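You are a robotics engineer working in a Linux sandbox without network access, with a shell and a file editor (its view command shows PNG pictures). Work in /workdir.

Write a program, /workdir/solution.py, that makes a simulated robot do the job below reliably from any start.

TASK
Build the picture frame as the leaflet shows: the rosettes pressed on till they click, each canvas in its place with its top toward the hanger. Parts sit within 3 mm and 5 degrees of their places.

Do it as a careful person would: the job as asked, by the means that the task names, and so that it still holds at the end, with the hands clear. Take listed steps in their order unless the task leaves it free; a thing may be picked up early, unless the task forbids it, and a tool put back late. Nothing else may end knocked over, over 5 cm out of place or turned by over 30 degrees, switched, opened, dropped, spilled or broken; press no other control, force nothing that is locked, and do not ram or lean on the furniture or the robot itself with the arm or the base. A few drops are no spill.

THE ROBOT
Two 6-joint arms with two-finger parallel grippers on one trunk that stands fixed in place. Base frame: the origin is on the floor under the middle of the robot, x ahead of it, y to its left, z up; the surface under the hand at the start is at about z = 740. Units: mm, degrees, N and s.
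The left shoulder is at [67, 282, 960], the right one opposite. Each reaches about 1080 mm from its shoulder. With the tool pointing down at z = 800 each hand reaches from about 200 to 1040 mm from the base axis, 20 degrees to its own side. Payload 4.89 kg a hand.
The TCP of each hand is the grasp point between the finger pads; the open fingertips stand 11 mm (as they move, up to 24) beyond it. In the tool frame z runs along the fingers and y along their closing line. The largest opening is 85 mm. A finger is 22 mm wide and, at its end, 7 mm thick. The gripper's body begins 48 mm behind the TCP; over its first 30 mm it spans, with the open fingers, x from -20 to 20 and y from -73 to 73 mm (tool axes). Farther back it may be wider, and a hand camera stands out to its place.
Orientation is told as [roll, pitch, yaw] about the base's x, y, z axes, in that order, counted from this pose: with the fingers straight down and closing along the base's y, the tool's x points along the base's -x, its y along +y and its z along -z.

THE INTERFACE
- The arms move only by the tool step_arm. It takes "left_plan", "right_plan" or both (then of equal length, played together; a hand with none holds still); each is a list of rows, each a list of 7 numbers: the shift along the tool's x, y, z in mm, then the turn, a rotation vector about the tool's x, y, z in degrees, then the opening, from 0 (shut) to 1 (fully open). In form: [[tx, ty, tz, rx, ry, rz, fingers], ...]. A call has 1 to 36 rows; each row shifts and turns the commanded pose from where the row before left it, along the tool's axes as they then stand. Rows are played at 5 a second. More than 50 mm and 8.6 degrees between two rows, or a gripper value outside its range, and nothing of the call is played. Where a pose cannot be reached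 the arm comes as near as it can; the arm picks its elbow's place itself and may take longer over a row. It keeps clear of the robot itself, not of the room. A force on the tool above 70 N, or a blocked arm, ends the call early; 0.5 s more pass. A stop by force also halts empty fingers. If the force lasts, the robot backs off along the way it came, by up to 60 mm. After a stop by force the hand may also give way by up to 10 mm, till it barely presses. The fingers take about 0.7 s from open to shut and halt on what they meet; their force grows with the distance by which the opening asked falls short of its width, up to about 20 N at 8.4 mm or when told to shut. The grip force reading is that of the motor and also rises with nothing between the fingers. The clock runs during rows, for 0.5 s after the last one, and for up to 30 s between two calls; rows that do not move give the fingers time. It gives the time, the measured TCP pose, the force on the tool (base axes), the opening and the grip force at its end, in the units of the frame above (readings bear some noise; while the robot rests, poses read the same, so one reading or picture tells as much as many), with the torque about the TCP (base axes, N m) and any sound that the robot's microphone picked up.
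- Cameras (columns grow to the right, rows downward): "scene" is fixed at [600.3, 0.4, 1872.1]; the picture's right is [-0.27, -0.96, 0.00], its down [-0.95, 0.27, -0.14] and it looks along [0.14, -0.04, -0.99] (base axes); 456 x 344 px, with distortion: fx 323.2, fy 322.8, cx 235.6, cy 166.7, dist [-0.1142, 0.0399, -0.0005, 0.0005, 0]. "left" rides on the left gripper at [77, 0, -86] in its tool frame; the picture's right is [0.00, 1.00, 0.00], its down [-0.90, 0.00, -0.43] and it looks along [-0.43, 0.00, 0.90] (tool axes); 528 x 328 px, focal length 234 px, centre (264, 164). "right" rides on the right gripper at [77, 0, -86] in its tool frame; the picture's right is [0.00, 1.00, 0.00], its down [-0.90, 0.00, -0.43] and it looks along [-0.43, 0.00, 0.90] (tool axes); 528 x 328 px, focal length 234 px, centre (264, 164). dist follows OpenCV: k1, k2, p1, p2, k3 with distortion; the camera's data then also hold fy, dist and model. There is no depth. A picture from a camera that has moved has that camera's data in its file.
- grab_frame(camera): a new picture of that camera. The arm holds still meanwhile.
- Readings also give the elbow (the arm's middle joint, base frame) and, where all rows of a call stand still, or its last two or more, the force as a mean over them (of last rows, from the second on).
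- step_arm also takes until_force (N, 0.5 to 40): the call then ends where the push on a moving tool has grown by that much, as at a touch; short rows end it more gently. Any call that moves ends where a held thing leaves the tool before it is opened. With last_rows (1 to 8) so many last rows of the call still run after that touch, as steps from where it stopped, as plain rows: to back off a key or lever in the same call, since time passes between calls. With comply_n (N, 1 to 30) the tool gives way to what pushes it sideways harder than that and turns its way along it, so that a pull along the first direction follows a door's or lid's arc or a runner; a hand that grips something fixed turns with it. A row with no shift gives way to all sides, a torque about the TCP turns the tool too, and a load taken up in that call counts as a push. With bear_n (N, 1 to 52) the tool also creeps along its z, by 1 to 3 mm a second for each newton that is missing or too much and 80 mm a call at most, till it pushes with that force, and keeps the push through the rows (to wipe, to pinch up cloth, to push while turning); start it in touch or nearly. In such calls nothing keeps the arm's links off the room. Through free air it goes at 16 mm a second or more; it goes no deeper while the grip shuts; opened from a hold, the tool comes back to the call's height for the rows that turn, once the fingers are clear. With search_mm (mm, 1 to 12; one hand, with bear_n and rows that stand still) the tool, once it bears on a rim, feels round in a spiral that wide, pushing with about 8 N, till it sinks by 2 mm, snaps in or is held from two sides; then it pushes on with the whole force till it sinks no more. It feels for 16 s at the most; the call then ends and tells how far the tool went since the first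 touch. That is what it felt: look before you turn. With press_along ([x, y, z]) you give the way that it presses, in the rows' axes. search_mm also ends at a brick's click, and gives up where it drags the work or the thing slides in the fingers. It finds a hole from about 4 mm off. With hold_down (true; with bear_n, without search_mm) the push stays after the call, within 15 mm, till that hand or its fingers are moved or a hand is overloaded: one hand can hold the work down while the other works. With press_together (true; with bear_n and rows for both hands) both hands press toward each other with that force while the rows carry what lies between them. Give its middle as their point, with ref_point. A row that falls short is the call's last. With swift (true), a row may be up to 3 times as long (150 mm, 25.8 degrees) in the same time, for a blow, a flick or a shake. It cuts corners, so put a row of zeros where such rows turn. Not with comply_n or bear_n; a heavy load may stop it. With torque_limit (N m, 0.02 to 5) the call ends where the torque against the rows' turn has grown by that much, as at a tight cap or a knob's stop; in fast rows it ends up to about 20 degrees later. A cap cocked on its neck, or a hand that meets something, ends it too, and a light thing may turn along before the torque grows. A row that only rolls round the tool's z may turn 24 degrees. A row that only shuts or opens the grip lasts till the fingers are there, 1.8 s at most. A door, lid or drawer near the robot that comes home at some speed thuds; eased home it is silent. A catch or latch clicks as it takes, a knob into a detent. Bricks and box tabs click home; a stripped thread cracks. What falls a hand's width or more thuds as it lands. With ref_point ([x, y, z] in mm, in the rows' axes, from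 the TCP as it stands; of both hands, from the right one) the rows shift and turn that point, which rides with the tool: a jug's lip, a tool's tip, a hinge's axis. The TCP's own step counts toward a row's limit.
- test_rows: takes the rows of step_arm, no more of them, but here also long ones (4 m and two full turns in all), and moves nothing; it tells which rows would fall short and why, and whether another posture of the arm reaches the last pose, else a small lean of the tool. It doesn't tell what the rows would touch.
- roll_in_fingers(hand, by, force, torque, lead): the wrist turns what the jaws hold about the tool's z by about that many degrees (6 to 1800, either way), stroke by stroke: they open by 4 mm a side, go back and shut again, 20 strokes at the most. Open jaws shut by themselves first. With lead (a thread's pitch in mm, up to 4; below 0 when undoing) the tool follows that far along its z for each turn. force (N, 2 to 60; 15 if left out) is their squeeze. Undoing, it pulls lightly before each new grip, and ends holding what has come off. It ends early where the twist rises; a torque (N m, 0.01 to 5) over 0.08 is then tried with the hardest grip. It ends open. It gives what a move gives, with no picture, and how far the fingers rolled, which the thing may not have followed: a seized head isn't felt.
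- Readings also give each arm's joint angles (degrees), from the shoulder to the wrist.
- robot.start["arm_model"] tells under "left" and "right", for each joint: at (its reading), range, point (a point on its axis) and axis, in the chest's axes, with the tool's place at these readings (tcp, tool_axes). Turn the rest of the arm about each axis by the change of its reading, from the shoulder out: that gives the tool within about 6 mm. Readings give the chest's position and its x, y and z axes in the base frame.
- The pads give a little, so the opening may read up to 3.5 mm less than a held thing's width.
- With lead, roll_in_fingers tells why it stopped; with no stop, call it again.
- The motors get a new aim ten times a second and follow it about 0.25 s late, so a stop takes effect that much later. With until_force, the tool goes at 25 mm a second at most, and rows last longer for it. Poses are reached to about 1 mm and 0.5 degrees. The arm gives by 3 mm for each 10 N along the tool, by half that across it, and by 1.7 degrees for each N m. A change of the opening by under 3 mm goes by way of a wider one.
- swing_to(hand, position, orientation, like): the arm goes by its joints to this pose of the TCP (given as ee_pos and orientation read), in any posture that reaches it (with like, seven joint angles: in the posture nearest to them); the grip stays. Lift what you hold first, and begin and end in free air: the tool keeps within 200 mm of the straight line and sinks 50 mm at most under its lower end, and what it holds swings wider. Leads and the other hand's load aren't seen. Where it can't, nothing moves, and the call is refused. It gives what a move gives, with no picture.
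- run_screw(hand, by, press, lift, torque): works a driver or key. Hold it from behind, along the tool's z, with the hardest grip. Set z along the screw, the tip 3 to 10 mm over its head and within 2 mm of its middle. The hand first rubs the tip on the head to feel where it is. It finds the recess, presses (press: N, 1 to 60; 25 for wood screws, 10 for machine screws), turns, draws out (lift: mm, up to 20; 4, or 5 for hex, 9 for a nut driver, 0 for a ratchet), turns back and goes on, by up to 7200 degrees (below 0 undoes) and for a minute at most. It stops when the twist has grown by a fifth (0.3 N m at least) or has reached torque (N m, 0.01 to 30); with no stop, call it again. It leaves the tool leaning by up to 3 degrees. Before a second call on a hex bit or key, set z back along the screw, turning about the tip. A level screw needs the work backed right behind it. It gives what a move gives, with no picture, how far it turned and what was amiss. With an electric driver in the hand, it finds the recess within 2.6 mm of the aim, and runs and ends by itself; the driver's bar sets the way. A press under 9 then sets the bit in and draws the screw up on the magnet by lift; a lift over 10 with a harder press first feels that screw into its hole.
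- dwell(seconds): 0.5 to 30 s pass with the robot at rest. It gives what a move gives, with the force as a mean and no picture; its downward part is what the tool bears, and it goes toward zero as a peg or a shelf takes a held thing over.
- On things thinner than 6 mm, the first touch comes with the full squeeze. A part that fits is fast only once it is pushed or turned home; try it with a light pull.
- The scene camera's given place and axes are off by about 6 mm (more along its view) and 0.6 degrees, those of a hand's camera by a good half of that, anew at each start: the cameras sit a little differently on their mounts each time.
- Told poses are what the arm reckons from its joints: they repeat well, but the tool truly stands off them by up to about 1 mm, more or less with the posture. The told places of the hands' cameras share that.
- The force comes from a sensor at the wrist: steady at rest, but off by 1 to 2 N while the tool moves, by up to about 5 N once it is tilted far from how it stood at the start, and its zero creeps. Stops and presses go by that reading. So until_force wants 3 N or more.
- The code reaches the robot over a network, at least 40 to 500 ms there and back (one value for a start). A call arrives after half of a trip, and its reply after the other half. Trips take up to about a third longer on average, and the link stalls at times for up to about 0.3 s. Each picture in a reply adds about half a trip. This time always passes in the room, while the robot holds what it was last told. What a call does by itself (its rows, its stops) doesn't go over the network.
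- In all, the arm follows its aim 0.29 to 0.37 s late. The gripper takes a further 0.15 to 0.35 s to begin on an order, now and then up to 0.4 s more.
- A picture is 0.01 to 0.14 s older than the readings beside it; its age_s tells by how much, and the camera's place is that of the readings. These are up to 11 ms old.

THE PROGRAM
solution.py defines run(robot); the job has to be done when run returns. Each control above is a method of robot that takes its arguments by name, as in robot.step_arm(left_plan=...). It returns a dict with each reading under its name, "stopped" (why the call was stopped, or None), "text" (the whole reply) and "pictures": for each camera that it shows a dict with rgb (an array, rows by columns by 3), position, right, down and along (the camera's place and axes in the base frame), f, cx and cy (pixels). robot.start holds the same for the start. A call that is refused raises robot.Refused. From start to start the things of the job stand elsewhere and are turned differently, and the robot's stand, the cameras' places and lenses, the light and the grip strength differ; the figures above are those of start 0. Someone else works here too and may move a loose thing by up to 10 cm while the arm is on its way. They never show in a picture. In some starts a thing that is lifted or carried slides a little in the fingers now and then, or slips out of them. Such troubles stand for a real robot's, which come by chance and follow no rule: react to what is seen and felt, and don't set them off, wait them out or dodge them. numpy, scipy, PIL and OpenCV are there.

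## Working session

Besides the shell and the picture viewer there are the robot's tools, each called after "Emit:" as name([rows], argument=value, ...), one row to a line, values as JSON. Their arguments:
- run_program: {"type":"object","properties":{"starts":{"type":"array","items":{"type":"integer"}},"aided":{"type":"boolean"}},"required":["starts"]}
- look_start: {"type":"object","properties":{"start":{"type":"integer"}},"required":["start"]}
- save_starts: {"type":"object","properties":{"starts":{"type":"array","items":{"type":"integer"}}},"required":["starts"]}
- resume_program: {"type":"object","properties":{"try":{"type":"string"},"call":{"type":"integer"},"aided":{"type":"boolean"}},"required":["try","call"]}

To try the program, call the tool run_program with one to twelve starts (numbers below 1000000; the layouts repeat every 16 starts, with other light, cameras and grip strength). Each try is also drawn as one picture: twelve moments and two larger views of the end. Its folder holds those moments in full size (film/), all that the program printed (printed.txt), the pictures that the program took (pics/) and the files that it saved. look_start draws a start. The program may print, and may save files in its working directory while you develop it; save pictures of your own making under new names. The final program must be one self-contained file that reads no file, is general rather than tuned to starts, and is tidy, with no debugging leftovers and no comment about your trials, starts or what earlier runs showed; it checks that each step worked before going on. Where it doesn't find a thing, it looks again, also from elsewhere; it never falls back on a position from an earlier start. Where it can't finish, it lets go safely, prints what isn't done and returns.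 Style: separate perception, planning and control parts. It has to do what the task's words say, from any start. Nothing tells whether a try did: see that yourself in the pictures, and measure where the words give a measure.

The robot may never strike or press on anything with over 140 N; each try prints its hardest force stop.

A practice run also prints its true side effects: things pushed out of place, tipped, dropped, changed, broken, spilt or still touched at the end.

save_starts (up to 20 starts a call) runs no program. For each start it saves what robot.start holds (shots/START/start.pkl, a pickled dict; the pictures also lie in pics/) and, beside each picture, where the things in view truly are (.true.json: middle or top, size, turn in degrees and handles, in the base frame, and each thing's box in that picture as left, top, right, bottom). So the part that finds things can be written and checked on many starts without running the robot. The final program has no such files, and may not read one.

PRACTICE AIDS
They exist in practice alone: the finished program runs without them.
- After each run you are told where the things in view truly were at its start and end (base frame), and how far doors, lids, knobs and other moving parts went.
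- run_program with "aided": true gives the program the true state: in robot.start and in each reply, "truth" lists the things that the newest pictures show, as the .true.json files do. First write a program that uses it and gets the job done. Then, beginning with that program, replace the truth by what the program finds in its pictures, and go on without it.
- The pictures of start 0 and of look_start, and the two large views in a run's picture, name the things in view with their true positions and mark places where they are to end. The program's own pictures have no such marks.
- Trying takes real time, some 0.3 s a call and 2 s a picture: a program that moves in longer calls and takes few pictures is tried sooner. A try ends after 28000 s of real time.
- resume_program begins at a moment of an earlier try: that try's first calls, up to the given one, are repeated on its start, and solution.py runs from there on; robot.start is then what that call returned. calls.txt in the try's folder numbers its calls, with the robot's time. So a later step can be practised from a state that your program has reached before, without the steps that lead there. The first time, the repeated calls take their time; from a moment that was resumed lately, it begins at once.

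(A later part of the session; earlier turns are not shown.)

View /workdir/tmp/a.png

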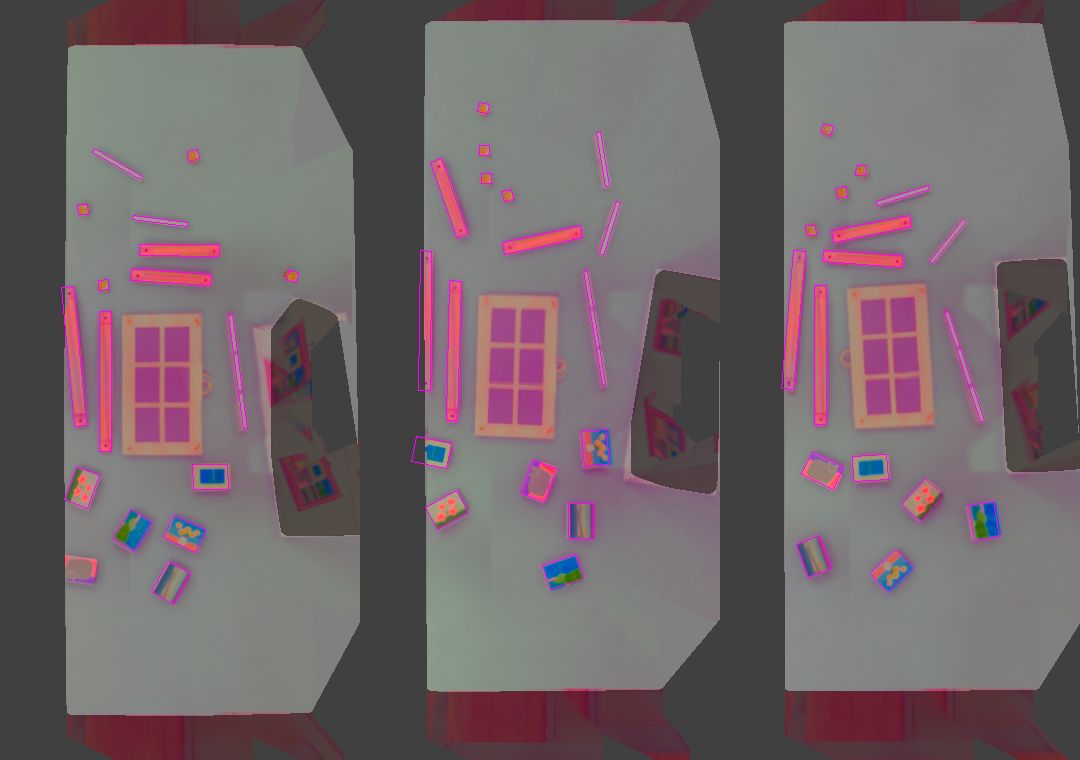

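```bash
cd /workdir && cat build.sh && cat src/a_geometry.py && cat src/b_kit.py
```

```text
#!/bin/bash
# build.sh [dev tail ...]
cd /workdir
python3 - "$@" <<'P'
import sys,glob
s=''.join(open(f).read() for f in sorted(glob.glob('src/[a-g]_*.py'))).replace('#MOTIFS#',open('src/motifs.txt').read())
open('sol.py','w').write(s.rstrip()+'\n')
open('solution.py','w').write(s.rstrip()+'\n'+''.join('\n\n'+open(f).read() for f in sys.argv[1:]))
P
"""Builds the gallery picture frame of the leaflet with two arms and their hand cameras.

Sections: geometry, the kit, perception, planning, control, the job.
Units are mm, degrees and N. A pose is a 4 x 4 matrix in the base frame unless named otherwise.
"""
import itertools
from dataclasses import dataclass
from functools import cached_property

import cv2
import numpy as np
from scipy.optimize import least_squares
from scipy.spatial.transform import Rotation

# ======================================================================================
# Geometry
# ======================================================================================

UP = np.array([0.0, 0.0, 1.0])
TOOL_DOWN = np.diag([-1.0, 1.0, -1.0])


def turn(axis, degrees):
    """Rotation about the axis 'x', 'y' or 'z'."""
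    c, s = np.cos(np.radians(degrees)), np.sin(np.radians(degrees))
    i, j = {"x": (1, 2), "y": (2, 0), "z": (0, 1)}[axis]
    rotation = np.eye(3)
    rotation[i, i], rotation[i, j], rotation[j, i], rotation[j, j] = c, -s, s, c
    return rotation


def pose(position=(0, 0, 0), rotation=None):
    result = np.eye(4)
    result[:3, 3] = position
    if rotation is not None:
        result[:3, :3] = rotation
    return result


def level(x, y, z, yaw=0.0):
    """Pose of something that lies level."""
    return pose((x, y, z), turn("z", yaw))


def raised(place, height):
    return pose((0, 0, height)) @ place


def inverse(place):
    return pose(-place[:3, :3].T @ place[:3, 3], place[:3, :3].T)


def apply(place, points):
    return np.asarray(points, float) @ place[:3, :3].T + place[:3, 3]


def twist(vector):
    """Pose from a shift and a rotation vector."""
    return pose(vector[:3], cv2.Rodrigues(np.radians(np.asarray(vector[3:6], float)))[0])


def untwist(place):
    return np.r_[place[:3, 3], Rotation.from_matrix(place[:3, :3]).as_rotvec(degrees=True)]


def yaw_of(place):
    return np.degrees(np.arctan2(place[1, 0], place[0, 0]))


def tilt_of(place):
    return np.degrees(np.arccos(np.clip(place[2, 2], -1, 1)))


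def wrap(angle, period=360.0):
    return (angle + period / 2) % period - period / 2


def distance(first, second):
    """Level distance between two poses."""
    return float(np.hypot(*(first[:2, 3] - second[:2, 3])))


def corners_of(boxes):
    return np.array([corner for low, high in boxes for corner in itertools.product(*zip(low, high))])


def rays_blocked(eye, points, boxes, margin):
    """For each point, whether one of the boxes lies between it and the eye."""
    way = eye - points
    way = np.where(abs(way) < 1e-9, 1e-9, way)[:, None]
    first = (boxes[:, 0] - margin - points[:, None]) / way
    second = (boxes[:, 1] + margin - points[:, None]) / way
    enter, leave = np.minimum(first, second).max(2), np.maximum(first, second).min(2)
    return ((leave > np.maximum(enter, 0)) & (enter < 1)).any(1)


class Shape:
    """A rigid body as boxes (for occlusion and clearance) and as points along its edges."""

    def __init__(self, spacing=2.5):
        self.spacing = spacing
        self.samples = []
        self.solids = []

    def edge(self, start, end, normal, other_normal, crease=True):
        """An edge between two faces. A crease also shows when both of them face the camera."""
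        start, end = np.array(start, float), np.array(end, float)
        length = np.linalg.norm(end - start)
        count = max(1, round(length / self.spacing))
        for share in (np.arange(count) + 0.5) / count:
            self.samples.append(np.r_[start + share * (end - start), (end - start) / length,
                                      normal, other_normal, crease])

    def marking(self, points, normal=UP):
        for start, end in zip(points[:-1], points[1:]):
            self.edge(start, end, normal, normal)

    def prism(self, profile, near, far, crease=True):
        """An anticlockwise (x, z) profile drawn out along y."""
        profile = np.array(profile, float)
        run = np.roll(profile, -1, 0) - profile
        normals = np.c_[run[:, 1], np.zeros(len(run)), -run[:, 0]] / np.hypot(*run.T)[:, None]
        for (x, z), (dx, dz), normal, before in zip(profile, run, normals, np.roll(normals, 1, 0)):
            self.edge((x, near, z), (x, far, z), before, normal, crease)
            self.edge((x, near, z), (x + dx, near, z + dz), normal, (0, -1, 0), crease)
            self.edge((x, far, z), (x + dx, far, z + dz), normal, (0, 1, 0), crease)

    def block(self, low, high, crease=True):
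        profile = [(low[0], low[2]), (high[0], low[2]), (high[0], high[2]), (low[0], high[2])]
        self.prism(profile, low[1], high[1], crease)
        self.solids.append((low, high))

    def lathe(self, centre, profile, facets, lobes=0.0, creases=()):
        """A (radius, z) profile swept round an upright axis, with eight lobes of that relative height."""
        angle = np.arange(facets) * 2 * np.pi / facets
        swell = 1 + lobes * (1 - np.cos(8 * angle)) / 2
        rings = np.array([np.c_[centre[0] + r * swell * np.cos(angle), centre[1] + r * swell * np.sin(angle),
                                np.full(facets, z)] for r, z in profile])
        sides = np.cross(np.roll(rings, -1, 1)[:-1] - rings[:-1], rings[1:] - rings[:-1])
        sides /= np.linalg.norm(sides, axis=2, keepdims=True)
        faces = np.concatenate([np.tile(-UP, (1, facets, 1)), sides, np.tile(UP, (1, facets, 1))])
        for j, i in itertools.product(range(len(profile)), range(facets)):
            self.edge(rings[j, i], rings[j, (i + 1) % facets], faces[j, i], faces[j + 1, i], j in creases)
            if j + 1 < len(profile):
                self.edge(rings[j, i], rings[j + 1, i], faces[j + 1, i - 1], faces[j + 1, i], False)

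    @cached_property
    def edges(self):
        """Points, tangents, the normals of the two faces, and the crease flags."""
        table = np.array(self.samples)
        return table[:, 0:3], table[:, 3:6], table[:, 6:9], table[:, 9:12], table[:, 12] > 0

    @cached_property
    def boxes(self):
        return np.array(self.solids, float)

    @cached_property
    def corners(self):
        return corners_of([(self.boxes[:, 0].min(0), self.boxes[:, 1].max(0))])


# ======================================================================================
# The kit: its parts and where the leaflet puts them
# ======================================================================================
# A part's own frame lies in the middle of its underside, x along its length. The y axis of
# the board points to the hanger, and that of a canvas to the top of its picture.

TABLE_Z = 740.0
BOARD_TOP, PAD_TOP, PEG_TOP = 7.0, 10.0, 29.0
PEG_X, PEG_Y = 127.55, 67.7
CELL_X, CELL_Y = 79.7, 29.85
RAIL_HALF_WIDTH, RAIL_HEIGHT, LAP_HEIGHT = 11.55, 13.4, 6.7
DIVIDER_HALF_WIDTH, DIVIDER_HEIGHT, NOTCH_HALF_WIDTH = 4.0, 12.6, 4.6
CANVAS_HEIGHT = 17.5
HANGER = (0.0, 97.0, 4.0)
PEGS = list(itertools.product((-PEG_X, PEG_X), (-PEG_Y, PEG_Y)))
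CELLS = list(itertools.product((-CELL_X, 0.0, CELL_X), (-CELL_Y, CELL_Y)))

GREEN, WOOD, PAD, BROWN = (135, 170, 130), (195, 165, 105), (52, 52, 44), (105, 58, 30)
GOLD, WHITE, HOLE = (190, 145, 35), (220, 212, 190), (35, 22, 12)

#MOTIFS#


def motif_picture(name):
    """The picture on a canvas as an array whose rows run along its y axis."""
    palette, *rows = MOTIFS[name].split()
    colours = np.frombuffer(bytes.fromhex(palette), np.uint8).reshape(-1, 3)
    digits = np.array([int(digit, 16) for digit in "".join(rows)])
    return colours[digits.reshape(20, 28)[::-1]].astype(np.float32)


@dataclass(eq=False)
class Kind:
    """What is known about one sort of part."""
    name: str
    shape: Shape
    size: tuple             # length, width, height
    patches: list           # its look from above: (colour, x, y, half length, half width or None if round)
    symmetry: float = 180   # the smallest turn that leaves it the same
    grips: tuple = ()       # where to hold it: (shift along x, yaw of the tool, width between the pads)
    tip_height: float = 4.5  # of the fingertips over its underside
    landmarks: tuple = ()   # points that fix it lengthwise; the hand's camera must see one of them
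    motif: str = None


def make_board():
    shape = Shape(3.0)
    shape.block((-139.25, -79.4, 0), (139.25, 79.4, BOARD_TOP))
    for x, y in CELLS:
        shape.block((x - 35, y - 25, BOARD_TOP), (x + 35, y + 25, PAD_TOP), crease=False)
    for x, y in PEGS:
        shape.lathe((x, y), [(3, BOARD_TOP), (3, PEG_TOP - 2), (1.8, PEG_TOP)], 12)
        shape.solids.append(((x - 2.1, y - 2.1, BOARD_TOP), (x + 2.1, y + 2.1, PEG_TOP)))
    patches = [(WOOD, 0, 0, 139, 79)] + [(PAD, x, y, 35, 25) for x, y in CELLS]
    return Kind("board", shape, (278.5, 158.8, BOARD_TOP), patches)


def make_rail(name, hole, lap_below, shifts):
    end, body = hole + 11.8, hole - 12.3
    w, h, lap = RAIL_HALF_WIDTH, RAIL_HEIGHT, LAP_HEIGHT
    shape = Shape()
    if lap_below:
        right = [(end, 0), (end, lap), (body, lap), (body, h)]
    else:
        right = [(body, 0), (body, lap), (end, lap), (end, h)]
    shape.prism(right + [(-x, z) for x, z in reversed(right)], -w, w)
    shape.solids = [((-body, -w, 0), (body, w, h)),
                    ((-end, -w, 0 if lap_below else lap), (end, w, lap if lap_below else h))]
    face = lap if lap_below else h
    angle = np.linspace(0, 2 * np.pi, 17)
    patches = [(BROWN, 0, 0, end, w)]
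    for side in (-1, 1):
        shape.marking(np.c_[side * hole + 3.5 * np.cos(angle), 3.5 * np.sin(angle), np.full(17, face)])
        for y in (6.9, 9.2):
            shape.marking([(-body, side * y, h + 0.4), (body, side * y, h + 0.4)])
        patches += [(GOLD, 0, side * 8, body, 1.0), (HOLE, side * hole, 0, 3.5, None)]
    grips = tuple((x, yaw, 2 * w) for x in shifts for yaw in (0, 180))
    return Kind(name, shape, (2 * end, 2 * w, h), patches, grips=grips,
                landmarks=((-hole, 0, face), (hole, 0, face)))


def make_divider(name, end, notches, open_above, shifts):
    w, h, n = DIVIDER_HALF_WIDTH, DIVIDER_HEIGHT, NOTCH_HALF_WIDTH
    rim = h if open_above else 0
    cut = [point for x in notches for point in ((x - n, rim), (x - n, h / 2), (x + n, h / 2), (x + n, rim))]
    shape = Shape(2.0)
    if open_above:
        shape.prism([(-end, 0), (end, 0), (end, h)] + cut[::-1] + [(-end, h)], -w, w)
    else:
        shape.prism([(-end, 0)] + cut + [(end, 0), (end, h), (-end, h)], -w, w)
    stops = [-end] + [x + side * n for x in notches for side in (-1, 1)] + [end]
    shape.solids = [((a, -w, 0), (b, w, h)) for a, b in zip(stops[::2], stops[1::2])]
    shape.solids.append(((-end, -w, 0 if open_above else h / 2), (end, w, h / 2 if open_above else h)))
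    marks = [-end, end] + (list(notches) if open_above else [])
    return Kind(name, shape, (2 * end, 2 * w, h), [(WHITE, 0, 0, end, w + 1)],
                grips=tuple((x, yaw, 2 * w) for x in shifts for yaw in (0, 180)),
                landmarks=tuple((x, 0, h) for x in marks))


def make_rosette():
    shape = Shape()
    shape.lathe((0, 0), [(10.4, 0), (10.4, 8.6), (8.3, 11.0)], 32, lobes=0.098, creases=(1,))
    shape.solids = [((-10, -4, 0), (10, 4, 8.5)), ((-4, -10, 0), (4, 10, 8.5)),
                    ((-7.2, -7.2, 0), (7.2, 7.2, 8.5)), ((-3, -3, 0), (3, 3, 13.4))]
    return Kind("rosette", shape, (22.8, 22.8, 8.6), [(GOLD, 0, 0, 12, None)], symmetry=45,
                grips=tuple((0, yaw, 21.1) for yaw in range(0, 360, 45)), tip_height=2.2)


def make_canvas(motif):
    shape = Shape(2.0)
    shape.block((-35, -25, 0), (35, 25, CANVAS_HEIGHT))
    grips = tuple((0, yaw, 70.0 if yaw % 180 else 50.0) for yaw in range(0, 360, 90))
    return Kind(motif + " canvas", shape, (70, 50, CANVAS_HEIGHT), [(WHITE, 0, 0, 36, 26)], symmetry=360,
                grips=grips, tip_height=9.0, motif=motif)


BOARD = make_board()
LONG_RAIL = make_rail("long rail", PEG_X, True, (0, -25, 25, -50, 50, -70, 70, -95, 95))
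SHORT_RAIL = make_rail("short rail", PEG_Y, False, (0, -20, 20, -40, 40))
ROSETTE = make_rosette()
LONG_DIVIDER = make_divider("long divider", 114.7, (-CELL_X / 2, CELL_X / 2), True, (0, -20, 20, -65, 65, -95, 95))
SHORT_DIVIDER = make_divider("short divider", 54.8, (0,), False, (0, -21, 21, -28, 28, -40, 40))
CANVASES = {motif: make_canvas(motif) for motif in MOTIFS}


@dataclass(eq=False)
class Slot:
    """A place on the board, in the board's frame, and the kind of part that belongs there."""
    kind: Kind
    seat: np.ndarray
    label: str


def canvas_slots(motifs, y):
    return [Slot(CANVASES[motif], level(x, y, PAD_TOP), motif + " canvas")
            for motif, x in zip(motifs, (-CELL_X, 0, CELL_X))]


SIDES, ENDS = {-1: "left", 1: "right"}, {-1: "bottom", 1: "top"}
STEPS = [
    [Slot(LONG_RAIL, level(0, s * PEG_Y, BOARD_TOP), f"{ENDS[s]} rail") for s in ENDS],
    [Slot(SHORT_RAIL, level(s * PEG_X, 0, BOARD_TOP, 90), f"{SIDES[s]} rail") for s in SIDES],
    [Slot(ROSETTE, level(s * PEG_X, e * PEG_Y, BOARD_TOP + RAIL_HEIGHT), f"{ENDS[e]} {SIDES[s]} rosette")
     for s in SIDES for e in ENDS],
    [Slot(LONG_DIVIDER, level(0, 0, BOARD_TOP), "long divider")],
    [Slot(SHORT_DIVIDER, level(s * CELL_X / 2, 0, BOARD_TOP, 90), f"{SIDES[s]} short divider") for s in SIDES],
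    canvas_slots(("hill", "palm", "sunflower"), CELL_Y) + canvas_slots(("harbour", "cat", "poppy"), -CELL_Y),
]
SLOTS = [slot for step in STEPS for slot in step]


@dataclass(eq=False)
class Part:
    """One thing on the table, where it was last seen."""
    kind: Kind
    place: np.ndarray
    score: float = 1.0


# --------------------------------------------------------------------------------------
# The hand
# --------------------------------------------------------------------------------------

MAX_OPENING = 85.0
FINGER_HALF_WIDTH, FINGER_THICKNESS = 11.0, 7.0
CAMERA_MOUNT = pose((76.8, 0, -85.75), turn("y", -25.486) @ turn("z", 90))


def finger_length(gap):
    """How far the fingertips stand beyond the TCP."""
    return float(np.interp(gap, [0, 26, 42, 56, 71, 85], [24.1, 24.0, 22.5, 20.1, 16.4, 11.4]))


def hand_boxes(gap):
    """The gripper's body and fingers in the tool frame."""
    tip, inner = finger_length(gap), gap / 2
    finger = [((-FINGER_HALF_WIDTH, inner, tip - 40), (FINGER_HALF_WIDTH, inner + FINGER_THICKNESS, tip)),
              ((-8, inner, tip - 40), (8, inner + 13, tip - 15)),
              ((-14, inner, tip - 58), (14, inner + 28, tip - 38)),
              ((-20, inner, -90), (20, inner + 40, tip - 53))]
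    mirrored = [((low[0], -high[1], low[2]), (high[0], -low[1], high[2])) for low, high in finger]
    return np.array([((-20, -45, -130), (20, 45, -48))] + finger + mirrored, float)
```

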